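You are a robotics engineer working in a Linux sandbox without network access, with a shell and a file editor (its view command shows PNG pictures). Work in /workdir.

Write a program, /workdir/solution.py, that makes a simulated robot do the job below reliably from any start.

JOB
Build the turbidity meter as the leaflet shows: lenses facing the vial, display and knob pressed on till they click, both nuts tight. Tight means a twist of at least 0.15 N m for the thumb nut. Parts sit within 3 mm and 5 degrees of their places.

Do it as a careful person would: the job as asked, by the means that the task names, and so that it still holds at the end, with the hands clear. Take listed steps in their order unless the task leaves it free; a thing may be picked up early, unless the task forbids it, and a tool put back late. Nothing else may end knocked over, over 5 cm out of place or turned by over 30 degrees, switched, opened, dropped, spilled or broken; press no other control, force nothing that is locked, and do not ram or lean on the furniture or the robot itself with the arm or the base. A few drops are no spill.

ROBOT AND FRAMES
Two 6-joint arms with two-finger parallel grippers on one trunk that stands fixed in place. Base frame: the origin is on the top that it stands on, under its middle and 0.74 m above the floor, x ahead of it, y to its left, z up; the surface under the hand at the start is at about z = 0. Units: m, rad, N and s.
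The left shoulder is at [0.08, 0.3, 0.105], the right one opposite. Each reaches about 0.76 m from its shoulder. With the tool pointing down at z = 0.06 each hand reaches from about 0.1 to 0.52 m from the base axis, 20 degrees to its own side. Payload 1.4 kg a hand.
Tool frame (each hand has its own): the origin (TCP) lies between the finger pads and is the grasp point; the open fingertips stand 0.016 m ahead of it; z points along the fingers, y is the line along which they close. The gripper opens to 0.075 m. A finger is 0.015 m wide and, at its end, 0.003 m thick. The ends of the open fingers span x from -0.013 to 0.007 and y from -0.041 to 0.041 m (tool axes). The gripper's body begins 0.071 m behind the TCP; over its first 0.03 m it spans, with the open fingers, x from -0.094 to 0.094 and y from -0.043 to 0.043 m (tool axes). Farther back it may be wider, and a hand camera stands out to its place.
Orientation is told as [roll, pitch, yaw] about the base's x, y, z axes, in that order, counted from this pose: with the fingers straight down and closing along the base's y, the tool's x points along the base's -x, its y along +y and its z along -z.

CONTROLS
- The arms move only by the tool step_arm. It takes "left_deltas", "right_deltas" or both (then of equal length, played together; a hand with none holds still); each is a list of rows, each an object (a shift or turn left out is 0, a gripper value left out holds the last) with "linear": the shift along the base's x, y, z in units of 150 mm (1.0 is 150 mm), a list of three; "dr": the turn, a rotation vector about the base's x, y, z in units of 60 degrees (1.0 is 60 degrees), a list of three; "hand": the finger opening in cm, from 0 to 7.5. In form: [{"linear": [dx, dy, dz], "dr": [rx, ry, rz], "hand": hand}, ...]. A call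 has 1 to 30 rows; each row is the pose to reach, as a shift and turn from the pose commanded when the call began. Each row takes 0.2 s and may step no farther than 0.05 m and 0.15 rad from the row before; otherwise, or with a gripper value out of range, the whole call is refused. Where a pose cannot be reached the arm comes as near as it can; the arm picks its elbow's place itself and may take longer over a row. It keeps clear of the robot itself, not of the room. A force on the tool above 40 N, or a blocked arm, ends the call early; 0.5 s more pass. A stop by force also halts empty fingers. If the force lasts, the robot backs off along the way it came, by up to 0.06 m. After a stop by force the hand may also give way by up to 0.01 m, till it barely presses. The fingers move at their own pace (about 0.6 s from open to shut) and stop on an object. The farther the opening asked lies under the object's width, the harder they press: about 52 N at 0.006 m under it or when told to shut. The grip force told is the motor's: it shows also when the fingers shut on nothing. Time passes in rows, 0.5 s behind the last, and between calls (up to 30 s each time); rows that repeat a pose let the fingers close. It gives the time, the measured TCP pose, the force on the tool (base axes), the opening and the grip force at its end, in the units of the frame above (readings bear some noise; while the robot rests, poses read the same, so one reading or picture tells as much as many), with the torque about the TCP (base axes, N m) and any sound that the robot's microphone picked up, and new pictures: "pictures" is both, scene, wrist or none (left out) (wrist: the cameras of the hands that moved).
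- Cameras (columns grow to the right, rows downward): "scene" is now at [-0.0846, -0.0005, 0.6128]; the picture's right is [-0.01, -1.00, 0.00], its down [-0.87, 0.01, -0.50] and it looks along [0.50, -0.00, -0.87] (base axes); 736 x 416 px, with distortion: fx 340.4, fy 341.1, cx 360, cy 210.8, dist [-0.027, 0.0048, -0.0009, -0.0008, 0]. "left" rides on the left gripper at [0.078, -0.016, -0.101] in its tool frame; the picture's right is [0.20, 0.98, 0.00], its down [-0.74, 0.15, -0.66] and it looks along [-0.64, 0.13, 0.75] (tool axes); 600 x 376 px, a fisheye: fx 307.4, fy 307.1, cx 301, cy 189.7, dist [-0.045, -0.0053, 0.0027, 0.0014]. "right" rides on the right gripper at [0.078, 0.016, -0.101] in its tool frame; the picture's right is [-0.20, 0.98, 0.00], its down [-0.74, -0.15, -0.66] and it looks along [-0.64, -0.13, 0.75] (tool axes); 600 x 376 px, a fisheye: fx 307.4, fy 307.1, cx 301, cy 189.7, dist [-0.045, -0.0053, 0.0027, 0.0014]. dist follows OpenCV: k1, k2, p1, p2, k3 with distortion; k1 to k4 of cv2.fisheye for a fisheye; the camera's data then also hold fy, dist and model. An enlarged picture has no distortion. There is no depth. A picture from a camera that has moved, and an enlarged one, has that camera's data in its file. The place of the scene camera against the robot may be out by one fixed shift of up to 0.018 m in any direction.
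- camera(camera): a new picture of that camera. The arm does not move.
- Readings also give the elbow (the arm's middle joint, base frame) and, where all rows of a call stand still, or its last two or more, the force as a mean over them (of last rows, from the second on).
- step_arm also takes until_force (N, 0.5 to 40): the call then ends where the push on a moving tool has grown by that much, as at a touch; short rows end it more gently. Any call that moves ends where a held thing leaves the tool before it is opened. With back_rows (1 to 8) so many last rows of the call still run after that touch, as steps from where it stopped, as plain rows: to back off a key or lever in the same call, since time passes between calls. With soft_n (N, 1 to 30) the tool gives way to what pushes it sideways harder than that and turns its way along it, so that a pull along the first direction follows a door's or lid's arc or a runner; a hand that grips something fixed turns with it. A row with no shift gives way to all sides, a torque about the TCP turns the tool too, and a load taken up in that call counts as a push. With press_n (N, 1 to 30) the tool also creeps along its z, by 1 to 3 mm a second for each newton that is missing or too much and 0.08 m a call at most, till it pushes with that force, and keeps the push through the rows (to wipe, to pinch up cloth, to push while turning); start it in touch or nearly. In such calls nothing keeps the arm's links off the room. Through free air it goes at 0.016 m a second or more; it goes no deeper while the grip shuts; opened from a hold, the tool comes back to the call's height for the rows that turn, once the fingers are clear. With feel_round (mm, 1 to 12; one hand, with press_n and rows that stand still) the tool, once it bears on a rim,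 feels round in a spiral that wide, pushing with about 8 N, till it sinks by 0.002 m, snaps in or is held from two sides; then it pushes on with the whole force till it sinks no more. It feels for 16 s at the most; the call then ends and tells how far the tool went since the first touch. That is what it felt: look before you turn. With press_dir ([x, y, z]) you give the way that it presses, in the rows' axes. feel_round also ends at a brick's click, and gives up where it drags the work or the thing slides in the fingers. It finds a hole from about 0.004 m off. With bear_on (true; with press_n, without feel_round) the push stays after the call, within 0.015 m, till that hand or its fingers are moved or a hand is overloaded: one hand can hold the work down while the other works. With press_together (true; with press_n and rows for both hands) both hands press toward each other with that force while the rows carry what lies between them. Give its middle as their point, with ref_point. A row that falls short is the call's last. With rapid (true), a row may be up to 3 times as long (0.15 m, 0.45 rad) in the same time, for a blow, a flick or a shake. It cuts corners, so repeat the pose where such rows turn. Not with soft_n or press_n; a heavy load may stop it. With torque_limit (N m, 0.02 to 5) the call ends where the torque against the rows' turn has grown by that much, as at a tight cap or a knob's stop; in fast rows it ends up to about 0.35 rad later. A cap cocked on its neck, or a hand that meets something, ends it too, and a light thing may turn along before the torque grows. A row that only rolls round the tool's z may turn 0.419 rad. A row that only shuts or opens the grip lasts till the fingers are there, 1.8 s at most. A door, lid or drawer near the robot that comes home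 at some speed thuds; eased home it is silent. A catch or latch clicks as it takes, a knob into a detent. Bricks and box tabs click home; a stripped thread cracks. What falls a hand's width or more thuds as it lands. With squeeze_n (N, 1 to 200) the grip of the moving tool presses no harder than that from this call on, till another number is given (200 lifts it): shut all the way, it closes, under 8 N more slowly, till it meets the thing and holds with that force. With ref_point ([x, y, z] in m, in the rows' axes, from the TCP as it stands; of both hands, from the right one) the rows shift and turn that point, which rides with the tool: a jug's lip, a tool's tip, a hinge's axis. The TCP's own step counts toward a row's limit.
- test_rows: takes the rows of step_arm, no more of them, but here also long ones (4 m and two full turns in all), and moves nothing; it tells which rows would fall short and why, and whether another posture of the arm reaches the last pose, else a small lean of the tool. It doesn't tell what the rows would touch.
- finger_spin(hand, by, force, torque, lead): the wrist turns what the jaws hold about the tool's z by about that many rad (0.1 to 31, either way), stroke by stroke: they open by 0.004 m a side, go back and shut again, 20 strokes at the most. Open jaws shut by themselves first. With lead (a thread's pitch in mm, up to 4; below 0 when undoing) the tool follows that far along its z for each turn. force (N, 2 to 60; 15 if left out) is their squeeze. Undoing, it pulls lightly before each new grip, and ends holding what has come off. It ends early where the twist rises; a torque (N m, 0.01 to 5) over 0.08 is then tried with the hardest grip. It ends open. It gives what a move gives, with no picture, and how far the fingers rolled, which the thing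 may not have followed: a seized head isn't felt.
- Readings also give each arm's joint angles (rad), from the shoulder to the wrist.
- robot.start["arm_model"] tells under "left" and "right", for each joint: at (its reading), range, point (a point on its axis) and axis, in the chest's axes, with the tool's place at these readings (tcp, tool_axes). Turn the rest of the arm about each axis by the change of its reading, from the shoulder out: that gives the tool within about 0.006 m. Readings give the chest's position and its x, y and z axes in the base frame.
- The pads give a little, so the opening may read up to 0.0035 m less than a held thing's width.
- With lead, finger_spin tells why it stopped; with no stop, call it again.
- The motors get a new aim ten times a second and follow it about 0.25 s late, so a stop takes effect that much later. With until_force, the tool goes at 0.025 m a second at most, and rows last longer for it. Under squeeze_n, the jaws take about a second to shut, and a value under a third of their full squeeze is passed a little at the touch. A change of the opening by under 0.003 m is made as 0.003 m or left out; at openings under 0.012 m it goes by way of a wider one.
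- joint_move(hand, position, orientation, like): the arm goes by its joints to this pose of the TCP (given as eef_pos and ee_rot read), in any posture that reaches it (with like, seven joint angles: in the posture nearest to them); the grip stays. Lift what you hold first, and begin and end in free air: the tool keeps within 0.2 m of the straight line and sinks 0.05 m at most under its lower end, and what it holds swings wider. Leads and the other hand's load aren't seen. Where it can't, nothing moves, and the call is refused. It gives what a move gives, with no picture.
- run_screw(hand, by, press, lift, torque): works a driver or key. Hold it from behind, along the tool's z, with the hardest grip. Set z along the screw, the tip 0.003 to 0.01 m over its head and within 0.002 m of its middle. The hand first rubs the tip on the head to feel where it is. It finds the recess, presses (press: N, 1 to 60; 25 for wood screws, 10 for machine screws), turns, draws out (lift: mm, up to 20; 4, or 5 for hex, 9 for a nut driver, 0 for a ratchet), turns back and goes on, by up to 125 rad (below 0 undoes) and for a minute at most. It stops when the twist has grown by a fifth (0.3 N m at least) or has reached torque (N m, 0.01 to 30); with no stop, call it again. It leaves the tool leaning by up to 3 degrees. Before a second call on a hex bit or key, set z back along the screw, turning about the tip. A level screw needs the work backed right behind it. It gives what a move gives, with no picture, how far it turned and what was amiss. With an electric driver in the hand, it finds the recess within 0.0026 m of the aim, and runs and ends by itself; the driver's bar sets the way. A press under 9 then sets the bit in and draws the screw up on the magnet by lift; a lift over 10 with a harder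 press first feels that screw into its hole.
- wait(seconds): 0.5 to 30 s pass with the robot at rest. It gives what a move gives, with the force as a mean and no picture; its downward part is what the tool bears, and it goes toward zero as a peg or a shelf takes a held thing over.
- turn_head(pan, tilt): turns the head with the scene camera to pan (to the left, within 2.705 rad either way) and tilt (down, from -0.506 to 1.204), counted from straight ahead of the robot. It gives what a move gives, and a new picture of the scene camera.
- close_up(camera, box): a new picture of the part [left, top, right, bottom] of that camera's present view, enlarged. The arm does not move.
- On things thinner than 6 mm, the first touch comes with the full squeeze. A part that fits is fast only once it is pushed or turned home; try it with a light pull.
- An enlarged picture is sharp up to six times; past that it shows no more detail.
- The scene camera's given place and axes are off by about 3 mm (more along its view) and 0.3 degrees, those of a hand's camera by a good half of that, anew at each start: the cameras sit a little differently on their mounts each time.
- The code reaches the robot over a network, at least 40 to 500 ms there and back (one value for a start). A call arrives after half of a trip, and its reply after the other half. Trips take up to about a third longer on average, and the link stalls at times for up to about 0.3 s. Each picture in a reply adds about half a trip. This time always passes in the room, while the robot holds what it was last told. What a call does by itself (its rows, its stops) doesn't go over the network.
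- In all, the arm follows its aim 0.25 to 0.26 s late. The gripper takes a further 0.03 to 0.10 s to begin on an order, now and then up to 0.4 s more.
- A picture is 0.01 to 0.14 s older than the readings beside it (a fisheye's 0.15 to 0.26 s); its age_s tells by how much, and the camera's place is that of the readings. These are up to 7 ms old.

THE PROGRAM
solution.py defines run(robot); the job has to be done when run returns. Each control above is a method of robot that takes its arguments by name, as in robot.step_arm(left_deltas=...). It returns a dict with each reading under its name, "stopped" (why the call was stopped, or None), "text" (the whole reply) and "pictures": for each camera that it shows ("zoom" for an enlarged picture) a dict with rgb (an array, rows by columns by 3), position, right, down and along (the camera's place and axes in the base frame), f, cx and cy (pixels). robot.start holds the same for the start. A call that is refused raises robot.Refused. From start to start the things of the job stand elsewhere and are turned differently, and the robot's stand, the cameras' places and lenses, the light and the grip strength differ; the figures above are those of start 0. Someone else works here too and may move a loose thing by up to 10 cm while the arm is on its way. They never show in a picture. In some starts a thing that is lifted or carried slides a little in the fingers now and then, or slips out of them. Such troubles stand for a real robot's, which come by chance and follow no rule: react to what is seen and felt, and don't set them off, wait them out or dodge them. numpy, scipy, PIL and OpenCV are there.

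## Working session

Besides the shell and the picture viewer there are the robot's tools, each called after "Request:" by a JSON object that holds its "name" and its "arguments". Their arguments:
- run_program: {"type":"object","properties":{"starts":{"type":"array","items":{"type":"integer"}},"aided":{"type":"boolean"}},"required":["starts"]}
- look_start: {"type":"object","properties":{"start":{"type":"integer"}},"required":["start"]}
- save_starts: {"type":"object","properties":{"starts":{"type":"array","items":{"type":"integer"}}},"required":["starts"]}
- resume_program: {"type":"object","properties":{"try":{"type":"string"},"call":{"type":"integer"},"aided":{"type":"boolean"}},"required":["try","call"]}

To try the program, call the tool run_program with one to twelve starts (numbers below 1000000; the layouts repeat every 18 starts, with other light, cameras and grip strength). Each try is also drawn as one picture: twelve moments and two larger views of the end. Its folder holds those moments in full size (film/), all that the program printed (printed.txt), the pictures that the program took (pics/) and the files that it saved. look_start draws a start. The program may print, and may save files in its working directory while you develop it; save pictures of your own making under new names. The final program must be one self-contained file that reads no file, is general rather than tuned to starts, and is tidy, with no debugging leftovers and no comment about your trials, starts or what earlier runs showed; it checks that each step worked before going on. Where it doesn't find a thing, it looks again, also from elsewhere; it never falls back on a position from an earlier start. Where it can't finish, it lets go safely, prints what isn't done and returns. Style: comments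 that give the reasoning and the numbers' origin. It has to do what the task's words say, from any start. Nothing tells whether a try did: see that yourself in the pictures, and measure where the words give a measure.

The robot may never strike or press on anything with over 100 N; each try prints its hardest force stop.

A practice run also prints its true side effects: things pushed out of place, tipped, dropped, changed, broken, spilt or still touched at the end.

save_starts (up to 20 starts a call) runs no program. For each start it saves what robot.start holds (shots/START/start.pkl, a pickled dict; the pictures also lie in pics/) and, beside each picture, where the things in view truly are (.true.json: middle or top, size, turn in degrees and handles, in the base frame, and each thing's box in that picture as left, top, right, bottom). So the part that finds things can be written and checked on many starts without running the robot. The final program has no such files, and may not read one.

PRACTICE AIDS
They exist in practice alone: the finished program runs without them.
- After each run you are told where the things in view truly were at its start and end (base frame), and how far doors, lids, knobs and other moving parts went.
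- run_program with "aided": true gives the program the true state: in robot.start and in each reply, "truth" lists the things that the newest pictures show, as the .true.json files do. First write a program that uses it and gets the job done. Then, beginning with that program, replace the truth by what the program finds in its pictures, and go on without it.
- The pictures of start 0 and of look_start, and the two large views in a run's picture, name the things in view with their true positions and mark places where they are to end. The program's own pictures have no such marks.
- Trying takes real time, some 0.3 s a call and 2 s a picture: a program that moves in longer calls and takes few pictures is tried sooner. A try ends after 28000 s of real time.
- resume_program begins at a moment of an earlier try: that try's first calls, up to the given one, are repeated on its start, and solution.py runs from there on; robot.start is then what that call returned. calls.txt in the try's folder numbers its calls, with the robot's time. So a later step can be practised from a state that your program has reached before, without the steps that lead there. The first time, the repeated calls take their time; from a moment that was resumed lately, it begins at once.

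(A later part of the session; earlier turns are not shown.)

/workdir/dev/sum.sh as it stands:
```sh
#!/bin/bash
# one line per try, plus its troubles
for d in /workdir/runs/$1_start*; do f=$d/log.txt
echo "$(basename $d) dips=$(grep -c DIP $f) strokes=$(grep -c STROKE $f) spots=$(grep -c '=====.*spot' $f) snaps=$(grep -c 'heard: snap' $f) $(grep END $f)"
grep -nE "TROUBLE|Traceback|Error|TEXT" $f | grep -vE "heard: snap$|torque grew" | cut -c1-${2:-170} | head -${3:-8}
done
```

Request:
{"name": "run_program", "arguments": {"starts": [0,1,3,5,10,11,14,15], "aided": true}}

```text
start 0: the program ran to its end; ended at 1502 s after 965 calls; force stops 1, the hardest at 41 N; side effects: none; picture: runs/021_start0/film.png
truly, at the start (base frame, m): meter chassis middle [0.188, 0.105, 0.032], turned -23.0 degrees; optics block middle [0.297, 0.332, 0.01], turned 41.0 degrees; lamp card middle [0.328, 0.13, 0.017], turned -111.0 degrees; beam sensor card middle [0.388, 0.253, 0.017], turned -73.0 degrees; scatter sensor card middle [0.229, 0.201, 0.017], turned -61.0 degrees; main board middle [0.312, -0.271, 0.025], turned -172.0 degrees; battery pack middle [0.255, -0.147, 0.011], turned 31.0 degrees; meter cover middle [0.449, 0.11, 0.023], turned 83.0 degrees; measuring vial middle [0.183, 0.32, 0.031], turned -134.0 degrees; light hood middle [0.458, 0.287, 0.017], turned 70.0 degrees; display module middle [0.368, -0.024, 0.007], turned 88.0 degrees; thumb nut middle [0.314, -0.015, 0.009], turned 43.0 degrees; thumb nut middle [0.395, -0.331, 0.009], turned -11.0 degrees; reading knob middle [0.356, -0.199, 0.009], turned -177.0 degrees; knurled rotor nut middle [0.37, -0.455, 0.007], turned 90.0 degrees; rotor plate middle [0.28, -0.47,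 0.004], turned -95.0 degrees
truly, at the end (base frame, m): meter chassis middle [0.188, 0.105, 0.032], turned -23.0 degrees; optics block middle [0.144, 0.124, 0.022], turned -23.0 degrees; lamp card middle [0.122, 0.127, 0.032], turned 66.0 degrees; beam sensor card middle [0.161, 0.111, 0.032], turned -113.0 degrees; scatter sensor card middle [0.15, 0.138, 0.032], turned -23.0 degrees; main board middle [0.261, 0.007, 0.025], turned 64.0 degrees; battery pack middle [0.251, 0.079, 0.023], turned 157.0 degrees; meter cover middle [0.449, 0.11, 0.023], turned 83.0 degrees; measuring vial middle [0.183, 0.32, 0.031], turned -134.0 degrees; light hood middle [0.458, 0.287, 0.017], turned 70.0 degrees; display module middle [0.257, -0.002, 0.035], turned 60.0 degrees; thumb nut middle [0.314, -0.015, 0.009], turned 43.0 degrees; thumb nut middle [0.395, -0.331, 0.009], turned -11.0 degrees; reading knob middle [0.356, -0.199, 0.009], turned -177.0 degrees; pump rotor middle [0.275, -0.56, 0.016], turned -84.0 degrees; rotor plate middle [0.28, -0.47, 0.004], turned -95.0 degrees
display: the display does not go in
display: the display is nowhere to be seen
display: the display is nowhere to be seen
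display: the display is nowhere to be seen
display: the display is nowhere to be seen
display: the display is nowhere to be seen
display: the display is nowhere to be seen
display: the display is nowhere to be seen
display: the display is nowhere to be seen
display: the display is nowhere to be seen
Stopped: <run_path>.Trouble: the display could not be built in
Not built in: display, cover, nut, nut, vial, knob, hood.

start 1: the program ran to its end; ended at 1414 s after 1000 calls; force stops 0; side effects: none; picture: runs/021_start1/film.png
truly, at the start (base frame, m): meter chassis middle [0.169, 0.059, 0.032], turned -173.0 degrees; optics block middle [0.212, 0.246, 0.01], turned -148.0 degrees; lamp card middle [0.354, 0.188, 0.017], turned -86.0 degrees; beam sensor card middle [0.398, 0.205, 0.017], turned -110.0 degrees; scatter sensor card middle [0.279, 0.274, 0.017], turned -119.0 degrees; main board middle [0.314, -0.284, 0.025], turned -171.0 degrees; battery pack middle [0.215, -0.079, 0.011], turned -67.0 degrees; meter cover middle [0.448, 0.053, 0.023], turned -100.0 degrees; measuring vial middle [0.152, 0.143, 0.031], turned 38.0 degrees; light hood middle [0.525, 0.27, 0.017], turned -16.0 degrees; display module middle [0.323, -0.061, 0.007], turned 41.0 degrees; thumb nut middle [0.287, -0.203, 0.009], turned -1.0 degrees; thumb nut middle [0.36, -0.182, 0.009], turned 111.0 degrees; reading knob middle [0.349, 0.02, 0.009], turned -155.0 degrees; knurled rotor nut middle [0.37, -0.455, 0.007], turned 90.0 degrees; rotor plate middle [0.28, -0.47, 0.004], turned -95.0 degrees
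truly, at the end (base frame, m): meter chassis middle [0.167, 0.058, 0.032], turned -173.0 degrees; main board middle [0.15, 0.056, 0.037], turned -174.0 degrees; meter cover middle [0.168, 0.057, 0.035], turned -174.0 degrees; light hood middle [0.215, 0.068, 0.068], turned -134.0 degrees; display module middle [0.16, 0.057, 0.04], turned -174.0 degrees; thumb nut middle [0.258, 0.069, 0.06], turned -53.0 degrees; thumb nut middle [0.077, 0.048, 0.06], turned 143.0 degrees; reading knob middle [0.131, 0.054, 0.061], turned -130.0 degrees; pump rotor middle [0.275, -0.56, 0.016], turned -84.0 degrees; rotor plate middle [0.28, -0.47, 0.004], turned -95.0 degrees
nut: the nut is not where it was
The meter is built.

start 3: the program ran to its end; ended at 423 s after 265 calls; force stops 0; side effects: met board is still touched; picture: runs/021_start3/film.png
truly, at the start (base frame, m): meter chassis middle [0.179, 0.036, 0.032], turned 85.0 degrees; optics block middle [0.246, 0.256, 0.01], turned 160.0 degrees; lamp card middle [0.466, 0.137, 0.017], turned -119.0 degrees; beam sensor card middle [0.29, 0.172, 0.017], turned -112.0 degrees; scatter sensor card middle [0.413, 0.302, 0.017], turned -83.0 degrees; main board middle [0.286, 0.066, 0.025], turned 60.0 degrees; battery pack middle [0.46, -0.257, 0.011], turned 38.0 degrees; meter cover middle [0.322, -0.264, 0.023], turned 49.0 degrees; measuring vial middle [0.38, 0.132, 0.031], turned -24.0 degrees; light hood middle [0.511, 0.314, 0.017], turned 117.0 degrees; display module middle [0.402, -0.02, 0.007], turned -145.0 degrees; thumb nut middle [0.328, -0.03, 0.009], turned -102.0 degrees; thumb nut middle [0.476, 0.177, 0.009], turned -167.0 degrees; reading knob middle [0.454, 0.02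, 0.009], turned 136.0 degrees; knurled rotor nut middle [0.37, -0.455, 0.007], turned 90.0 degrees; rotor plate middle [0.28, -0.47, 0.004], turned -95.0 degrees
truly, at the end (base frame, m): meter chassis middle [0.179, 0.036, 0.032], turned 85.0 degrees; optics block middle [0.176, -0.012, 0.022], turned 85.0 degrees; lamp card middle [0.18, -0.034, 0.032], turned 175.0 degrees; beam sensor card middle [0.184, 0.008, 0.032], turned -5.0 degrees; scatter sensor card middle [0.161, -0.011, 0.032], turned 85.0 degrees; main board middle [0.179, 0.052, 0.123], turned 86.0 degrees; battery pack middle [0.185, 0.104, 0.023], turned 85.0 degrees; meter cover middle [0.322, -0.264, 0.023], turned 49.0 degrees; measuring vial middle [0.38, 0.132, 0.031], turned -24.0 degrees; light hood middle [0.511, 0.314, 0.017], turned 117.0 degrees; display module middle [0.402, -0.02, 0.007], turned -145.0 degrees; thumb nut middle [0.328, -0.03, 0.009], turned -102.0 degrees; thumb nut middle [0.476, 0.177, 0.009], turned -167.0 degrees; reading knob middle [0.454, 0.02, 0.009], turned 136.0 degrees; meter leaflet middle [0.621, 0.026, 0.133], turned -89.0 degrees
board: the board does not go in
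board: there is no place for the board
board: there is no place for the board
board: there is no place for the board
board: there is no place for the board
board: there is no place for the board
board: there is no place for the board
board: there is no place for the board
board: there is no place for the board
board: there is no place for the board
Stopped: <run_path>.Trouble: the board could not be built in
The hands are not clear: there is no place for the board
Not built in: board, display, cover, nut, nut, vial, knob, hood.

start 5: the program ran to its end; ended at 1441 s after 974 calls; force stops 0; side effects: none; picture: runs/021_start5/film.png
truly, at the start (base frame, m): meter chassis middle [0.192, 0.017, 0.032], turned -169.0 degrees; optics block middle [0.188, 0.254, 0.01], turned 16.0 degrees; lamp card middle [0.378, 0.191, 0.017], turned -66.0 degrees; beam sensor card middle [0.44, 0.209, 0.017], turned -94.0 degrees; scatter sensor card middle [0.49, 0.191, 0.017], turned -70.0 degrees; main board middle [0.374, -0.236, 0.025], turned 177.0 degrees; battery pack middle [0.28, -0.338, 0.011], turned 142.0 degrees; meter cover middle [0.405, 0.05, 0.023], turned -90.0 degrees; measuring vial middle [0.144, 0.128, 0.031], turned -16.0 degrees; light hood middle [0.31, 0.247, 0.017], turned 106.0 degrees; display module middle [0.306, 0.154, 0.007], turned 15.0 degrees; thumb nut middle [0.342, -0.041, 0.009], turned 52.0 degrees; thumb nut middle [0.392, -0.141, 0.009], turned 19.0 degrees; reading knob middle [0.481, -0.037, 0.009], turned 174.0 degrees; knurled rotor nut middle [0.37, -0.455, 0.007], turned 90.0 degrees; rotor plate middle [0.28, -0.47, 0.004], turned -95.0 degrees
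truly, at the end (base frame, m): meter chassis middle [0.192, 0.017, 0.032], turned -169.0 degrees; optics block middle [0.239, 0.025, 0.022], turned -169.0 degrees; meter cover middle [0.192, 0.017, 0.035], turned -170.0 degrees; light hood middle [0.238, 0.031, 0.068], turned 172.0 degrees; display module middle [0.184, 0.015, 0.04], turned -169.0 degrees; thumb nut middle [0.281, 0.033, 0.06], turned 103.0 degrees; thumb nut middle [0.102, 0.0, 0.06], turned 43.0 degrees; reading knob middle [0.155, 0.01, 0.061], turned 165.0 degrees; pump rotor middle [0.275, -0.56, 0.016], turned -84.0 degrees; rotor plate middle [0.28, -0.47, 0.004], turned -95.0 degrees; nylon roller middle [0.36, -0.58, 0.009], turned -90.0 degrees
block: the left arm was stopped on its way: out of reach
The meter is built.

start 10: the program ran to its end; ended at 336 s after 367 calls; force stops 0; side effects: none; picture: runs/021_start10/film.png
truly, at the start (base frame, m): meter chassis middle [0.169, -0.074, 0.032], turned 3.0 degrees; optics block middle [0.117, 0.032, 0.01], turned 27.0 degrees; lamp card middle [0.233, 0.156, 0.017], turned -53.0 degrees; beam sensor card middle [0.335, 0.15, 0.017], turned -73.0 degrees; scatter sensor card middle [0.206, 0.213, 0.017], turned -89.0 degrees; main board middle [0.312, -0.214, 0.025], turned -29.0 degrees; battery pack middle [0.266, 0.21, 0.011], turned 102.0 degrees; meter cover middle [0.358, -0.02, 0.023], turned -99.0 degrees; measuring vial middle [0.412, 0.137, 0.031], turned 51.0 degrees; light hood middle [0.267, 0.102, 0.017], turned 115.0 degrees; display module middle [0.274, -0.289, 0.007], turned 154.0 degrees; thumb nut middle [0.211, -0.287, 0.009], turned 168.0 degrees; thumb nut middle [0.204, -0.368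, 0.009], turned 52.0 degrees; reading knob middle [0.127, -0.257, 0.009], turned 72.0 degrees; knurled rotor nut middle [0.32, -0.505, 0.007], turned 90.0 degrees; meter leaflet middle [0.572, -0.084, 0.133], turned -91.0 degrees
truly, at the end (base frame, m): meter chassis middle [0.169, -0.074, 0.032], turned 3.0 degrees; optics block middle [0.121, -0.076, 0.022], turned 3.0 degrees; lamp card middle [0.1, -0.083, 0.032], turned 91.0 degrees; beam sensor card middle [0.143, -0.081, 0.032], turned -87.0 degrees; scatter sensor card middle [0.206, 0.213, 0.017], turned -89.0 degrees; main board middle [0.312, -0.214, 0.025], turned -29.0 degrees; battery pack middle [0.266, 0.21, 0.011], turned 102.0 degrees; meter cover middle [0.358, -0.02, 0.023], turned -99.0 degrees; measuring vial middle [0.412, 0.137, 0.031], turned 51.0 degrees; light hood middle [0.267, 0.102, 0.017], turned 115.0 degrees; display module middle [0.274, -0.289, 0.007], turned 154.0 degrees; thumb nut middle [0.211, -0.287, 0.009], turned 168.0 degrees; thumb nut middle [0.204, -0.368, 0.009], turned 52.0 degrees; reading knob middle [0.127, -0.257, 0.009], turned 72.0 degrees; pump rotor middle [0.225, -0.61, 0.016], turned -84.0 degrees; rotor plate middle [0.23, -0.52, 0.004], turned -95.0 degrees
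scatter: no hand can take the scatter to its seat
scatter: no hand can take the scatter to its seat
scatter: no hand can take the scatter to its seat
scatter: no hand can take the scatter to its seat
scatter: no hand can take the scatter to its seat
scatter: no hand can take the scatter to its seat
scatter: no hand can take the scatter to its seat
scatter: no hand can take the scatter to its seat
scatter: no hand can take the scatter to its seat
scatter: no hand can take the scatter to its seat
Stopped: <run_path>.Trouble: the scatter could not be built in
Not built in: scatter, battery, board, display, cover, nut, nut, vial, knob, hood.

start 11: the program ran to its end; ended at 1365 s after 798 calls; force stops 0; side effects: none; picture: runs/021_start11/film.png
truly, at the start (base frame, m): meter chassis middle [0.193, -0.039, 0.032], turned -155.0 degrees; optics block middle [0.09, 0.114, 0.01], turned 59.0 degrees; lamp card middle [0.255, 0.069, 0.017], turned -66.0 degrees; beam sensor card middle [0.354, 0.001, 0.017], turned -133.0 degrees; scatter sensor card middle [0.403, 0.104, 0.017], turned -82.0 degrees; main board middle [0.145, -0.213, 0.025], turned -69.0 degrees; battery pack middle [0.289, -0.163, 0.011], turned -1.0 degrees; meter cover middle [0.397, -0.178, 0.023], turned -92.0 degrees; measuring vial middle [0.293, 0.119, 0.031], turned -143.0 degrees; light hood middle [0.475, -0.156, 0.017], turned 161.0 degrees; display module middle [0.32, -0.282, 0.007], turned -15.0 degrees; thumb nut middle [0.462, -0.264, 0.009], turned -79.0 degrees; thumb nut middle [0.24, -0.229, 0.009], turned 90.0 degrees; reading knob middle [0.133, -0.5, 0.009], turned 51.0 degrees; meter leaflet middle [0.619, -0.15, 0.133], turned -90.0 degrees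; knurled rotor nut middle [0.37, -0.655, 0.007], turned 90.0 degrees
truly, at the end (base frame, m): meter chassis middle [0.193, -0.04, 0.032], turned -155.0 degrees; main board middle [0.177, -0.048, 0.037], turned -155.0 degrees; meter cover middle [0.194, -0.039, 0.035], turned -155.0 degrees; measuring vial middle [0.235, -0.014, 0.046], turned 45.0 degrees; light hood middle [0.234, -0.013, 0.068], turned 62.0 degrees; display module middle [0.186, -0.043, 0.04], turned -155.0 degrees; thumb nut middle [0.276, -0.001, 0.06], turned 71.0 degrees; thumb nut middle [0.111, -0.079, 0.06], turned -165.0 degrees; reading knob middle [0.16, -0.056, 0.061], turned 118.0 degrees; rotor plate middle [0.28, -0.67, 0.004], turned -95.0 degrees; pump rotor middle [0.275, -0.76, 0.016], turned -84.0 degrees; nylon roller middle [0.36, -0.72, 0.009], turned -90.0 degrees
The meter is built.

start 14: the program ran to its end; ended at 2007 s after 1103 calls; force stops 1, the hardest at 40 N; side effects: none; picture: runs/021_start14/film.png
truly, at the start (base frame, m): meter chassis middle [0.204, 0.044, 0.032], turned -165.0 degrees; optics block middle [0.483, 0.158, 0.01], turned 176.0 degrees; lamp card middle [0.291, -0.071, 0.017], turned -47.0 degrees; beam sensor card middle [0.229, -0.06, 0.017], turned -99.0 degrees; scatter sensor card middle [0.411, -0.006, 0.017], turned -98.0 degrees; main board middle [0.229, -0.183, 0.025], turned 94.0 degrees; meter cover middle [0.364, -0.246, 0.023], turned 120.0 degrees; measuring vial middle [0.194, 0.157, 0.031], turned 83.0 degrees; light hood middle [0.431, 0.054, 0.017], turned 47.0 degrees; display module middle [0.437, -0.386, 0.007], turned -111.0 degrees; thumb nut middle [0.414, -0.087, 0.009],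 turned -17.0 degrees; thumb nut middle [0.39, -0.478, 0.009], turned 178.0 degrees; reading knob middle [0.271, -0.45, 0.009], turned -49.0 degrees; meter leaflet middle [0.598, -0.134, 0.133], turned -86.0 degrees; knurled rotor nut middle [0.37, -0.655, 0.007], turned 90.0 degrees; rotor plate middle [0.28, -0.67, 0.004], turned -95.0 degrees
truly, at the end (base frame, m): meter chassis middle [0.204, 0.044, 0.032], turned -165.0 degrees; optics block middle [0.25, 0.056, 0.022], turned -165.0 degrees; lamp card middle [0.269, 0.067, 0.032], turned -75.0 degrees; beam sensor card middle [0.228, 0.056, 0.032], turned 105.0 degrees; scatter sensor card middle [0.254, 0.041, 0.032], turned -165.0 degrees; main board middle [0.251, -0.08, 0.025], turned 121.0 degrees; battery pack middle [0.138, 0.025, 0.023], turned 15.0 degrees; meter cover middle [0.364, -0.246, 0.023], turned 120.0 degrees; measuring vial middle [0.194, 0.157, 0.031], turned 83.0 degrees; light hood middle [0.431, 0.054, 0.017], turned 47.0 degrees; display module middle [0.257, -0.088, 0.028], turned 120.0 degrees; thumb nut middle [0.414, -0.087, 0.009], turned -17.0 degrees; thumb nut middle [0.39, -0.478, 0.009], turned 178.0 degrees; reading knob middle [0.271, -0.45, 0.009], turned -49.0 degrees; rotor plate middle [0.28, -0.67, 0.004], turned -95.0 degrees; pump rotor middle [0.275, -0.76, 0.016], turned -84.0 degrees
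display: the display does not go in
display: the display is nowhere to be seen
display: the display is nowhere to be seen
display: the display is nowhere to be seen
display: the display is nowhere to be seen
display: the display is nowhere to be seen
display: the display is nowhere to be seen
display: the display is nowhere to be seen
display: the display is nowhere to be seen
display: the display is nowhere to be seen
Stopped: <run_path>.Trouble: the display could not be built in
Not built in: display, cover, nut, nut, vial, knob, hood.

start 15: the program ran to its end; ended at 1408 s after 1086 calls; force stops 0; side effects: none; picture: runs/021_start15/film.png
truly, at the start (base frame, m): meter chassis middle [0.139, -0.144, 0.032], turned -6.0 degrees; optics block middle [0.146, 0.11, 0.01], turned 117.0 degrees; lamp card middle [0.317, 0.03, 0.017], turned -55.0 degrees; beam sensor card middle [0.354, -0.02, 0.017], turned -96.0 degrees; scatter sensor card middle [0.325, 0.164, 0.017], turned -87.0 degrees; main board middle [0.389, -0.35, 0.025], turned -53.0 degrees; battery pack middle [0.339, -0.511, 0.011], turned 126.0 degrees; meter cover middle [0.405, -0.15, 0.023], turned -90.0 degrees; measuring vial middle [0.48, -0.162, 0.031], turned 27.0 degrees; light hood middle [0.268, 0.164, 0.017], turned 82.0 degrees; display module middle [0.244, -0.225, 0.007], turned -4.0 degrees; thumb nut middle [0.19, -0.304, 0.009], turned -92.0 degrees; thumb nut middle [0.341, -0.277, 0.009], turned -115.0 degrees; reading knob middle [0.326, -0.195, 0.009], turned 20.0 degrees; meter leaflet middle [0.623, -0.213, 0.133], turned -89.0 degrees; knurled rotor nut middle [0.37, -0.655, 0.007], turned 90.0 degrees
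truly, at the end (base frame, m): meter chassis middle [0.139, -0.145, 0.032], turned -6.0 degrees; main board middle [0.157, -0.147, 0.037], turned -6.0 degrees; battery pack middle [0.206, -0.152, 0.023], turned 174.0 degrees; meter cover middle [0.138, -0.146, 0.035], turned -6.0 degrees; light hood middle [0.089, -0.147, 0.068], turned -28.0 degrees; display module middle [0.147, -0.146, 0.04], turned -6.0 degrees; thumb nut middle [0.049, -0.135, 0.06], turned -159.0 degrees; thumb nut middle [0.23, -0.154, 0.06], turned -165.0 degrees; reading knob middle [0.176, -0.149, 0.061], turned 154.0 degrees; rotor plate middle [0.28, -0.67, 0.004], turned -95.0 degrees; pump rotor middle [0.275, -0.76, 0.016], turned -84.0 degrees
vial: the vial is not where it was
vial: the vial is not where it was
vial: the vial is not where it was
vial: the vial is not where it was
vial: the vial is not where it was
The meter is built.
```

```bash
cd /workdir; dev/sum.sh 021
```

```text
021_start0 dips=43 strokes=0 spots=0 snaps=0 END ('display', 'cover', 'nut', 'nut', 'vial', 'knob', 'hood') cpu 420
448:TROUBLE the display does not go in
460:      TEXT stops so far: 1, the hardest at 41 N | stopped in row 4 (right hand): the force on the tool passed its limit at 41 N (the readings are from after the stop)
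463:      TEXT stops so far: 1, the hardest at 41 N
465:      TEXT stops so far: 1, the hardest at 41 N
468:      TEXT stops so far: 1, the hardest at 41 N
470:      TEXT stops so far: 1, the hardest at 41 N
489:      TEXT stops so far: 1, the hardest at 41 N
491:      TEXT stops so far: 1, the hardest at 41 N
021_start1 dips=32 strokes=43 spots=0 snaps=2 END () cpu 126
596:TROUBLE the nut is not where it was
021_start10 dips=6 strokes=0 spots=0 snaps=0 END ('scatter', 'battery', 'board', 'display', 'cover', 'nut', 'nut', 'vial', 'knob', 'hood') cpu 99
209:TROUBLE no hand can take the scatter to its seat
215:TROUBLE no hand can take the scatter to its seat
221:TROUBLE no hand can take the scatter to its seat
227:TROUBLE no hand can take the scatter to its seat
233:TROUBLE no hand can take the scatter to its seat
239:TROUBLE no hand can take the scatter to its seat
245:TROUBLE no hand can take the scatter to its seat
251:TROUBLE no hand can take the scatter to its seat
021_start11 dips=43 strokes=25 spots=2 snaps=2 END () cpu 95
021_start14 dips=53 strokes=0 spots=1 snaps=1 END ('display', 'cover', 'nut', 'nut', 'vial', 'knob', 'hood') cpu 468
575:TROUBLE the display does not go in
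588:      TEXT stops so far: 1, the hardest at 40 N | stopped in row 5 (right hand): the force on the tool passed its limit at 40 N (the readings are from after the stop)
591:      TEXT stops so far: 1, the hardest at 40 N
593:      TEXT stops so far: 1, the hardest at 40 N
596:      TEXT stops so far: 1, the hardest at 40 N
598:      TEXT stops so far: 1, the hardest at 40 N
617:      TEXT stops so far: 1, the hardest at 40 N
619:      TEXT stops so far: 1, the hardest at 40 N
021_start15 dips=27 strokes=34 spots=1 snaps=2 END () cpu 161
838:TROUBLE the vial is not where it was
856:TROUBLE the vial is not where it was
873:TROUBLE the vial is not where it was
889:TROUBLE the vial is not where it was
906:TROUBLE the vial is not where it was
021_start3 dips=44 strokes=0 spots=0 snaps=0 END ('board', 'display', 'cover', 'nut', 'nut', 'vial', 'knob', 'hood') cpu 63
403:TROUBLE the board does not go in
405:TROUBLE there is no place for the board
406:TROUBLE there is no place for the board
407:TROUBLE there is no place for the board
408:TROUBLE there is no place for the board
409:TROUBLE there is no place for the board
410:TROUBLE there is no place for the board
411:TROUBLE there is no place for the board
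021_start5 dips=49 strokes=49 spots=2 snaps=2 END () cpu 100
93:      TEXT left hand out of reach, approached as far as the arm can: row 3 (row 3: the arm would meet the robot's body; short by 0.009 m and 0.052 rad)
95:TROUBLE the left arm was stopped on its way: out of reach
```

```bash
cd /workdir; for s in 0 14; do echo == $s; awk '/===== display/{p=1} p; /TROUBLE/{if(p)exit}' runs/021_start$s/log.txt | grep -E "DIP|BOTTOM|fit.*(display|board)|=====|snap" | tr -s ' ' | cut -c1-130 | head -34; done
```

```text
== 0
===== display right width 30 pitch 0 cost 0.3 
 fit145 display q=0.79 n=260 d [ 0.42 -0.32 0.53 -0.07 -0.03 0.31] sd [0.39 0.13 0.78 0.3 0.29 0.43] 0.0s
 fit147 display q=0.92 n=260 d [-0.47 0.4 0.02 -0.01 0.07 0.05] sd [0.31 0.09 0.52 0.26 0.23 0.18] 0.0s
 fit148 display q=0.62 n=260 d [-0.34 0.61 -0.16 0.19 0.1 0.09] sd [0.32 0.1 0.52 0.27 0.24 0.23] 0.0s
 fit149 display q=0.91 n=260 d [-0.09 -0.09 -0.24 0.02 0.09 -0.1 ] sd [0.25 0.1 0.35 0.35 0.29 0.21] 0.0s
 fit150 display q=0.89 n=260 d [ 0.13 -0.03 -0.54 -0.03 0.14 -0.11] sd [0.43 0.13 0.6 0.4 0.32 0.23] 0.1s
 fit152 board q=0.79 n=220 d [-0.05 0.03 -0.15 0.01 0.01 0.04] sd [0.16 0.05 0.25 0.09 0.1 0.12] 0.0s
 fit153 display q=0.87 n=260 d [ 0.04 0.06 -0.13 -0.16 -0.13 0.02] sd [0.26 0.1 0.35 0.35 0.3 0.22] 0.0s
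 fit154 display q=0.86 n=260 d [ 0.17 0.09 -0.32 -0.15 -0.14 0.01] sd [0.43 0.13 0.6 0.39 0.33 0.23] 0.2s
 fit156 board q=0.76 n=208 d [-0.08 0.04 -0.11 0.01 0.01 0.06] sd [0.17 0.06 0.25 0.09 0.1 0.13] 0.0s
 fit157 display q=0.87 n=260 d [ 0.07 0.01 -0.08 -0.02 -0.01 -0.03] sd [0.26 0.1 0.35 0.35 0.3 0.22] 0.0s
 fit158 display q=0.86 n=260 d [ 0.18 0.05 -0.23 -0.08 -0. -0.03] sd [0.43 0.13 0.6 0.39 0.33 0.23] 0.2s
 DIP [-0.91 -5.46 5.15 0.38 0.06 0.12] aim [ 0. -5. 0.] gate 6.3 beyond 9 F [1.3, -0.8, 5.7]
 DIP [-1.29 0.41 4.77 0.77 0.11 0.1 ] aim [ 0.82 0.41 -0.1 ] gate 6.3 beyond 20 F [0.7, 0.0, 8.0]
 DIP [-1.29 -0.2 3.66 0.67 0.51 0.13] aim [ 1.59 0.17 -0.16] gate 6.3 beyond 20 F [2.0, 1.6, 9.1]
 DIP [-0.54 0.65 3.5 1.01 0.45 -0.17] aim [ 2.37 0.29 -0.24] gate 6.3 beyond 20 F [0.5, 1.1, 9.2]
 BOTTOM [-0.58 0.53 4.04 1.01 0.43 -0.16] [-0.9, -1.0, 2.7]
 fit159 display q=0.84 n=260 d [-0.15 -0.05 0.35 -0.01 0.07 0.02] sd [0.26 0.1 0.35 0.35 0.31 0.22] 0.1s
 fit160 display q=0.85 n=260 d [-0.57 -0.13 0.95 -0.03 0.01 0. ] sd [0.44 0.13 0.6 0.4 0.34 0.23] 0.2s
 DIP [-0.8 0.23 3.79 0.91 0.65 -0.2 ] aim [ 2.89 -0.1 -0.14] gate 6.3 beyond 20 F [1.0, -1.0, 8.2]
 DIP [-0.4 0.13 3.78 1.12 0.66 0.14] aim [ 3.49 -0.24 -0.02] gate 6.3 beyond 20 F [1.1, 1.7, 10.2]
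 DIP [-0.4 0.16 3.7 1.52 0.76 0.29] aim [ 4.05 -0.52 -0.11] gate 6.3 beyond 20 F [0.3, -0.3, 7.4]
 DIP [ 0.33 0.46 4.08 1.3 0.92 -0. ] aim [ 4.53 -0.74 -0.28] gate 6.3 beyond 20 F [0.0, 1.2, 8.4]
 fit162 board q=0.35 n=180 d [ 0.05 -0.24 -0.05 -0.05 -0.01 0.34] sd [0.19 0.07 0.26 0.1 0.1 0.18] 0.1s
 fit163 display q=0.84 n=260 d [-0.17 -0.04 0.24 -0.03 -0.01 0.04] sd [0.26 0.1 0.35 0.35 0.31 0.22] 0.0s
 fit164 display q=0.86 n=260 d [-0.52 -0.09 0.72 -0.09 -0.1 0.03] sd [0.43 0.13 0.6 0.4 0.33 0.23] 0.2s
 DIP [ 0.71 1.11 4.76 1.35 0.73 -0.11] aim [ 4.38 -1.34 -0.28] gate 6.3 beyond 20 F [1.2, 0.7, 8.5]
 DIP [-0.32 -0.05 7.15 1.91 0.65 -0.01] aim [ 4.07 -2.24 -0.21] gate 6.3 beyond 20 F [0.0, -1.4, 9.8]
 DIP [ 0.68 -0.08 6.93 1.5 0.62 -0.11] aim [ 4.58 -2.45 -0.21] gate 6.3 beyond 20 F [1.0, -0.1, 8.9]
 DIP [ 0.34 -0.23 6.92 1.74 0.84 -0.14] aim [ 4.01 -3.05 -0.14] gate 6.3 beyond 20 F [1.4, 1.4, 9.4]
 DIP [ 0.3 -0.15 7.14 1.89 0.6 -0.12] aim [ 3.61 -3.39 -0.06] gate 6.3 beyond 20 F [1.7, 0.3, 8.5]
 DIP [ 0.37 -0.28 7.14 2.12 0.6 -0.13] aim [ 3.31 -3.78 0.01] gate 6.3 beyond 20 F [0.1, 0.2, 8.5]
 DIP [ 0.06 -2.8 9.05 1.42 0.59 0.07] aim [ 2.97 -4.1 0.09] gate 6.3 beyond 20 F [1.8, -0.3, 9.9]
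 DIP [ 0.03 -2.05 9.02 1.7 0.71 0.16] aim [ 2.81 -2.9 0.05] gate 6.3 beyond 20 F [1.4, 0.6, 8.6]
== 14
===== display right width 30 pitch 0 cost 0.2 
 fit160 display q=0.90 n=260 d [ 1. -0.76 -0.37 0.04 0.04 0.03] sd [0.32 0.09 0.56 0.22 0.24 0.39] 0.1s
 fit162 display q=0.94 n=260 d [ 0.12 0.19 -0.52 0.09 0.06 0.1 ] sd [0.32 0.08 0.5 0.22 0.22 0.17] 0.0s
 fit163 display q=0.63 n=260 d [-0.01 0.03 -0.29 -0.17 0. 0.04] sd [0.33 0.09 0.51 0.24 0.23 0.22] 0.0s
 fit164 display q=0.95 n=260 d [-0.05 -0.07 -0.3 0.13 0.08 0.22] sd [0.26 0.1 0.35 0.34 0.28 0.21] 0.0s
 fit165 display q=0.93 n=260 d [ 0.23 -0.02 -0.69 0.15 0.1 0.24] sd [0.45 0.13 0.6 0.4 0.31 0.23] 0.1s
 fit167 board q=0.73 n=241 d [-0.71 -0.02 -0.3 -0.01 -0.06 -0.26] sd [0.16 0.05 0.25 0.08 0.09 0.15] 0.0s
 fit168 display q=0.95 n=260 d [ 0.05 -0.03 -0.14 0.13 -0.15 0.04] sd [0.26 0.1 0.35 0.34 0.28 0.21] 0.1s
 fit169 display q=0.94 n=260 d [ 0.21 -0.01 -0.36 0.19 -0.15 0.05] sd [0.45 0.13 0.6 0.4 0.31 0.23] 0.2s
 fit171 board q=0.72 n=212 d [ 0.24 0. -0.24 0.06 -0.04 0.08] sd [0.17 0.05 0.25 0.08 0.09 0.16] 0.0s
 fit172 display q=0.93 n=260 d [ 0.05 0.02 -0.12 0.1 0.02 0.02] sd [0.26 0.1 0.35 0.35 0.29 0.21] 0.1s
 fit173 display q=0.93 n=260 d [ 0.2 0.05 -0.32 0.11 0.04 0.03] sd [0.45 0.13 0.6 0.4 0.32 0.23] 0.3s
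 DIP [-0.19 -6.72 5.52 -0.64 0.15 -0.34] aim [ 0. -5. 0.] gate 6.3 beyond 9 F [0.3, 1.3, 5.1]
 DIP [ 0.97 -1.57 5.55 -1.3 0.13 -0.17] aim [0.17 1.55 0.3 ] gate 6.3 beyond 20 F [2.0, 1.1, 8.0]
 DIP [ 1.28 -1.48 5.6 -1.7 0.4 -0.05] aim [-0.41 2.49 0.41] gate 6.3 beyond 20 F [1.2, 1.0, 8.2]
 DIP [ 0.31 -1.12 5.81 -1.88 0.25 -0.06] aim [-1.18 3.38 0.44] gate 6.3 beyond 20 F [1.0, 1.5, 6.6]
 DIP [-0.34 0.53 3.35 -1.38 0.06 -0.06] aim [-1.36 4.05 0.47] gate 6.3 beyond 20 F [1.8, 1.7, 9.1]
 BOTTOM [-0.29 0.61 3.86 -1.38 0.06 -0.06] [-0.1, 0.0, 1.8]
 fit174 display q=0.91 n=260 d [-0.13 -0.03 0.21 -0.02 -0. 0. ] sd [0.27 0.1 0.35 0.35 0.29 0.21] 0.1s
 fit175 display q=0.91 n=260 d [-0.42 -0.08 0.6 -0.04 -0.05 0.03] sd [0.45 0.13 0.6 0.41 0.32 0.23] 0.2s
 DIP [ 0.55 0.16 3.46 -1.34 -0.31 -0.08] aim [-1.16 3.54 0.51] gate 6.3 beyond 20 F [0.4, 1.6, 8.5]
 BOTTOM [ 0.6 0.24 3.97 -1.34 -0.32 -0.08] [1.1, -0.5, 1.5]
 fit176 display q=0.90 n=260 d [-0.1 -0. 0.12 -0.02 -0.04 0.02] sd [0.27 0.1 0.35 0.35 0.3 0.21] 0.1s
 fit177 display q=0.91 n=260 d [-0.31 -0.04 0.38 -0.01 -0.08 0.03] sd [0.45 0.13 0.6 0.4 0.32 0.23] 0.3s
 DIP [-0.44 -0.01 3.27 -1.53 0.09 -0.07] aim [-1.69 3.32 0.56] gate 6.3 beyond 20 F [-0.6, 0.1, 7.0]
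 BOTTOM [-0.06 0.1 4.02 -1.48 -0.03 0.04] [-0.4, -1.0, 1.3]
 fit178 display q=0.90 n=260 d [-0.05 -0.02 0.08 0. 0.02 -0.01] sd [0.27 0.1 0.35 0.35 0.3 0.21] 0.1s
 fit179 display q=0.91 n=260 d [-0.15 -0.04 0.22 -0. 0.01 -0.01] sd [0.45 0.13 0.6 0.4 0.32 0.23] 0.3s
 DIP [ 0.55 -0.43 3.48 -1.35 -0.07 0.16] aim [-1.15 3.01 0.6 ] gate 6.3 beyond 20 F [0.7, 1.7, 8.7]
 BOTTOM [ 0.29 -0.07 4.01 -1.36 -0.13 0.16] [0.0, -0.5, 0.8]
 fit180 display q=0.90 n=260 d [-0.04 -0.01 0.05 -0.01 -0.01 0.01] sd [0.27 0.1 0.35 0.35 0.29 0.22] 0.1s
 fit181 display q=0.91 n=260 d [-0.14 -0.02 0.17 -0.01 -0.03 0.01] sd [0.46 0.13 0.6 0.4 0.32 0.23] 0.2s
 fit183 board q=0.38 n=197 d [-0.06 0.95 -0.17 -0.06 0.01 -0.46] sd [0.23 0.07 0.28 0.09 0.1 0.19] 0.1s
 fit184 display q=0.91 n=260 d [-0.03 0.01 0.01 -0. 0.01 -0.01] sd [0.27 0.1 0.35 0.35 0.29 0.22] 0.1s
```

```bash
cd /workdir; awk '/===== board/{p=1} p; /TROUBLE/{if(p)exit}' runs/021_start3/log.txt | grep -E "DIP|BOTTOM|fit.*(group|board)|=====|snap" | tr -s ' ' | cut -c1-120 | head -44; echo; sed -n 826,840p runs/021_start15/log.txt | tr -s ' ' | cut -c1-130; grep -E "CONFIRM vial|===== vial" runs/021_start15/log.txt
```

```text
===== board right width 14 pitch 0 cost 1.5 
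 fit125 board q=0.69 n=260 d [-1.15 -1.65 -0.99 0.15 -0.09 0.3 ] sd [0.34 0.12 0.62 0.27 0.3 0.28] 0.1s
 fit130 board q=0.72 n=260 d [ 0.98 0.59 -0.65 0.1 -0.1 -0.17] sd [0.25 0.07 0.39 0.19 0.23 0.13] 0.0s
 fit131 board q=0.49 n=260 d [ 1.03 0.6 -0.3 0.19 0.17 -0.11] sd [0.25 0.07 0.42 0.16 0.22 0.14] 0.0s
 fit132 board q=0.71 n=260 d [ 0.27 -0.28 -0.49 0.08 -0.09 0.09] sd [0.24 0.07 0.38 0.18 0.23 0.12] 0.1s
 fit133 board q=0.75 n=260 d [ 0.13 -0.04 -0.31 0.04 -0.18 0.11] sd [0.24 0.07 0.29 0.2 0.45 0.14] 0.1s
 fit134 board q=0.75 n=260 d [ 0.3 -0.02 -0.55 0.06 -0.19 0.13] sd [0.32 0.08 0.39 0.21 0.55 0.14] 0.2s
 fit135 group q=0.69 n=292 d [ 2.85 0.43 0.56 0.02 0.15 -0.29] sd [0.19 0.08 0.34 0.13 0.17 0.06] 0.3s
 fit136 board q=0.81 n=260 d [ 0.03 0. -0.15 0.01 -0.16 -0.06] sd [0.24 0.06 0.29 0.19 0.38 0.13] 0.1s
 fit137 board q=0.81 n=260 d [ 0.09 0.01 -0.25 0.02 -0.2 -0.06] sd [0.31 0.07 0.38 0.19 0.44 0.13] 0.2s
 fit138 group q=0.72 n=309 d [ 0.14 0.62 -0.13 -0.16 0.08 0.11] sd [0.18 0.07 0.28 0.11 0.14 0.06] 0.1s
 fit139 board q=0.81 n=260 d [ 0.05 0. -0.07 0.09 -0. 0. ] sd [0.24 0.07 0.29 0.19 0.38 0.13] 0.0s
 fit140 board q=0.81 n=260 d [ 0.1 0.01 -0.14 0.08 0.01 0. ] sd [0.31 0.07 0.39 0.19 0.45 0.13] 0.1s
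 DIP [ 0.63 -2.4 2.43 -0.15 -0.68 0.34] aim [ 0. -5. 0.] gate 4.5 beyond 9 F [-0.3, 2.1, 0.7]
 DIP [-0.28 -0.88 3.57 -0.16 -0.67 0.28] aim [-0.57 -2.34 -0.31] gate 4.5 beyond 9 F [-0.7, 0.3, 0.4]
 DIP [ 1.65 -0.19 6.68 -0.17 -0.82 0.17] aim [-0.4 -1.62 -0.48] gate 4.5 beyond 9 F [0.3, 0.9, 2.3]
 DIP [ 0.01 -0.09 5.32 -0.29 -0.65 0.05] aim [-1.39 -1.38 -0.58] gate 4.5 beyond 9 F [0.1, 0.0, 2.4]
 DIP [-0.02 0.2 4.96 -0.52 -0.82 0.05] aim [-1.4 -0.81 -0.61] gate 4.5 beyond 9 F [1.4, 1.1, 1.9]
 DIP [ 0.17 -0.09 5.26 -0.58 -0.76 0.05] aim [-0.79 -1.17 -0.64] gate 4.5 beyond 9 F [0.2, 0.4, 2.3]
 DIP [-0.2 -0.29 3.26 -0.7 -0.76 -0.06] aim [-1.93 -0.92 -0.67] gate 4.5 beyond 9 F [0.4, 2.0, 1.7]
 DIP [-0.93 -0.68 3.09 -0.81 -0.65 -0.06] aim [-2.29 -0.42 -0.63] gate 4.5 beyond 9 F [0.3, -0.1, 2.9]
 fit141 group q=0.69 n=301 d [ 1.14 0.04 0.45 -0.16 0.18 0.06] sd [0.18 0.07 0.29 0.11 0.15 0.07] 0.2s
 fit142 board q=0.79 n=260 d [-0.65 -0.12 1.11 -0.05 0.05 -0.04] sd [0.24 0.07 0.29 0.2 0.39 0.14] 0.1s
 fit143 board q=0.79 n=260 d [-1.31 -0.24 2.03 0.03 -0.01 -0.08] sd [0.31 0.08 0.39 0.2 0.45 0.14] 0.3s
 DIP [-0.91 1.54 6.07 -0.37 -0.6 -0.15] aim [-2.01 0.43 -0.59] gate 4.5 beyond 9 F [-0.2, 1.9, 4.9]
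 DIP [ 1.07 1.49 6.13 -0.39 -0.98 -0.04] aim [-1.83 -0.13 -0.5 ] gate 4.5 beyond 9 F [0.0, 2.0, 2.6]
 DIP [-1.29 1.12 5.93 -0.27 -0.58 0.07] aim [-2.83 -0.67 -0.48] gate 4.5 beyond 9 F [0.5, 0.8, 4.2]
 DIP [ 0.88 -0.37 4.45 -0.76 -1.09 0.01] aim [-2.01 -0.78 -0.52] gate 4.5 beyond 9 F [1.0, 0.4, 0.0]
 DIP [ 0.93 0.29 4.03 -0.82 -0.97 0.12] aim [-2.66 -0.08 -0.53] gate 4.5 beyond 9 F [-0.5, 0.3, 0.5]
 DIP [-1.79 0.86 6.04 -0.73 -0.45 0.01] aim [-3.34 0.23 -0.6 ] gate 4.5 beyond 9 F [-0.4, 1.0, 5.0]
 DIP [ 0.49 0.57 4.61 -0.82 -0.84 0.06] aim [-2.39 0.19 -0.61] gate 4.5 beyond 9 F [0.5, 0.1, 0.1]
 DIP [-2.09 0.33 6.1 -0.64 -0.55 0.06] aim [-3.4 -0.07 -0.65] gate 4.5 beyond 9 F [0.0, 0.9, 2.7]
 fit144 group q=0.74 n=305 d [ 0.45 -0.83 -0.15 -0.05 0.04 0.21] sd [0.18 0.08 0.29 0.11 0.14 0.06] 0.1s
 fit145 board q=0.81 n=260 d [-0.33 -0.05 0.52 0. 0.05 -0.03] sd [0.24 0.07 0.29 0.19 0.39 0.13] 0.0s
 fit146 board q=0.82 n=260 d [-0.65 -0.11 0.96 0.04 -0.01 -0.05] sd [0.31 0.07 0.38 0.2 0.45 0.13] 0.1s
 DIP [-0.48 1.86 5.27 -0.42 -0.72 0.13] aim [-2.62 -0.03 -0.68] gate 4.5 beyond 9 F [-0.6, 0.1, 1.3]
 DIP [ 0.41 0.12 3.9 -0.58 -1.06 -0.1 ] aim [-2.82 -0.91 -0.76] gate 4.5 beyond 9 F [0.5, 0.7, -0.1]
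 DIP [-1.73 0.98 5.41 -0.48 -0.6 -0.11] aim [-3.55 -0.74 -0.7 ] gate 4.5 beyond 9 F [0.4, 0.5, 4.2]
 DIP [ 0.83 0.17 2.77 -0.57 -1.16 -0.12] aim [-2.99 -1.09 -0.63] gate 4.5 beyond 9 F [-0.9, -1.4, -1.3]
 DIP [-3.62 0.77 5.28 -0.48 -0.31 -0.13] aim [-3.97 -0.95 -0.56] gate 4.5 beyond 9 F [0.2, 3.2, 4.7]
 DIP [ 0.91 -0.62 3.55 -0.67 -1.15 -0.14] aim [-2.28 -1.17 -0.48] gate 4.5 beyond 9 F [0.1, -0.3, 0.2]
 DIP [ 0.73 0.15 4.14 -0.67 -1.15 -0.08] aim [-3.3 -0.56 -0.4 ] gate 4.5 beyond 9 F [0.3, 0.0, 0.1]
 DIP [-2.61 0.69 5.5 -0.46 -0.58 -0.14] aim [-4.22 -0.41 -0.35] gate 4.5 beyond 9 F [0.7, 2.5, 3.4]
 fit147 group q=0.72 n=291 d [-0. 0.54 0.47 -0.14 0.06 0.02] sd [0.18 0.07 0.3 0.11 0.15 0.07] 0.1s

 SEATED nut [-0.63 0.58 1.04 -0.46 0.28 0.03] 0.74
 TRUTH nut [0.049, -0.135, 0.06] in chassis [-90.6 0.5 60. ] foot 51.0 yaw -153.0 tilt 0
 TRUTH nut [0.23, -0.154, 0.06] in chassis [91.4 0.6 60. ] foot 51.0 yaw -159.0 tilt 0
CHECKPOINT 10 call 671
===== vial right width 24.8 pitch 0 cost 2.2 
#698 t=1076 step r n=25 [ 478.1 -166.1 99.5] F [-0.5 0.5 -0.1] Tz -0.01 w 37.4 0.0 
 fit232 group q=0.70 n=148 d [ 0.45 -0.54 -0.17 -0.15 0.12 0.18] sd [0.69 0.79 0.52 0.2 0.23 0.19] 0.1s
 fit233 knob q=0.89 n=182 d [ 0.39 0.85 -0.24 -0.01 0.11 -0. ] sd [0.42 0.47 0.59 0.21 0.27 4.99] 0.0s
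#700 t=1077 step r n=3 [ 478.3 -166.9 83.2] F [ 1.6 -0.3 0.7] Tz -0.03 w 37.4 0.0 
#701 t=1078 step r n=2 [ 477.5 -167. 80.5] F [ 0.8 -0.4 -0.4] Tz -0.02 w 37.4 0.1 
#702 t=1079 step r n=2 [ 477.8 -167.5 80.5] F [ 0.3 -0.4 -0.2] Tz 0.0 w 37.4 0.0 
 fit234 vial q=0.48 n=220 d [ 1.38 -1.11 0.56 0.09 -0.35 0.05] sd [0.36 0.11 0.71 0.11 0.16 2.58] 0.1s
TROUBLE the vial is not where it was
#704 t=1081 step r n=5 [ 478.9 -166.3 123.6] F [ 1.5 0.8 -0.1] Tz 0.01 w 37.4 0.1 
#705 t=1088 step r n=30 [ 121.5 -692.3 217.1] F [-0.1 1.3 -0.8] Tz -0.01 w 37.4 0.0 
  CONFIRM vial [481.33  -9.45] 0 0.69 0.22 NO
  CONFIRM vial [ 483.   -110.91] 0 0.67 0.19 NO
  CONFIRM vial [ 475.36 -155.09] 0 0.66 0.74 
===== vial right width 24.8 pitch 0 cost 2.2 
  CONFIRM vial [ 490.1 -117.9] 0 0.71 0.16 NO
  CONFIRM vial [ 478.16 -159.45] 2 0.76 0.74 
===== vial right width 24.8 pitch 0 cost 2.2 
  CONFIRM vial [ 490.37 -117.63] 0 0.7 0.22 NO
  CONFIRM vial [ 478.43 -161.33] 3 0.75 0.73 
===== vial right width 24.8 pitch 0 cost 2.2 
  CONFIRM vial [ 488.59 -117.26] 0 0.72 0.2 NO
  CONFIRM vial [ 478.79 -160.97] 2 0.75 0.74 
===== vial right width 24.8 pitch 0 cost 2.2 
  CONFIRM vial [ 488.89 -116.96] 0 0.72 0.2 NO
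  CONFIRM vial [ 476.95 -160.66] 2 0.76 0.75 
===== vial right width 24.8 pitch 0 cost 2.2 
  CONFIRM vial [ 477.27 -160.34] 2 0.76 0.75 
===== vial right width 24.8 pitch 0 cost 2.2 
```

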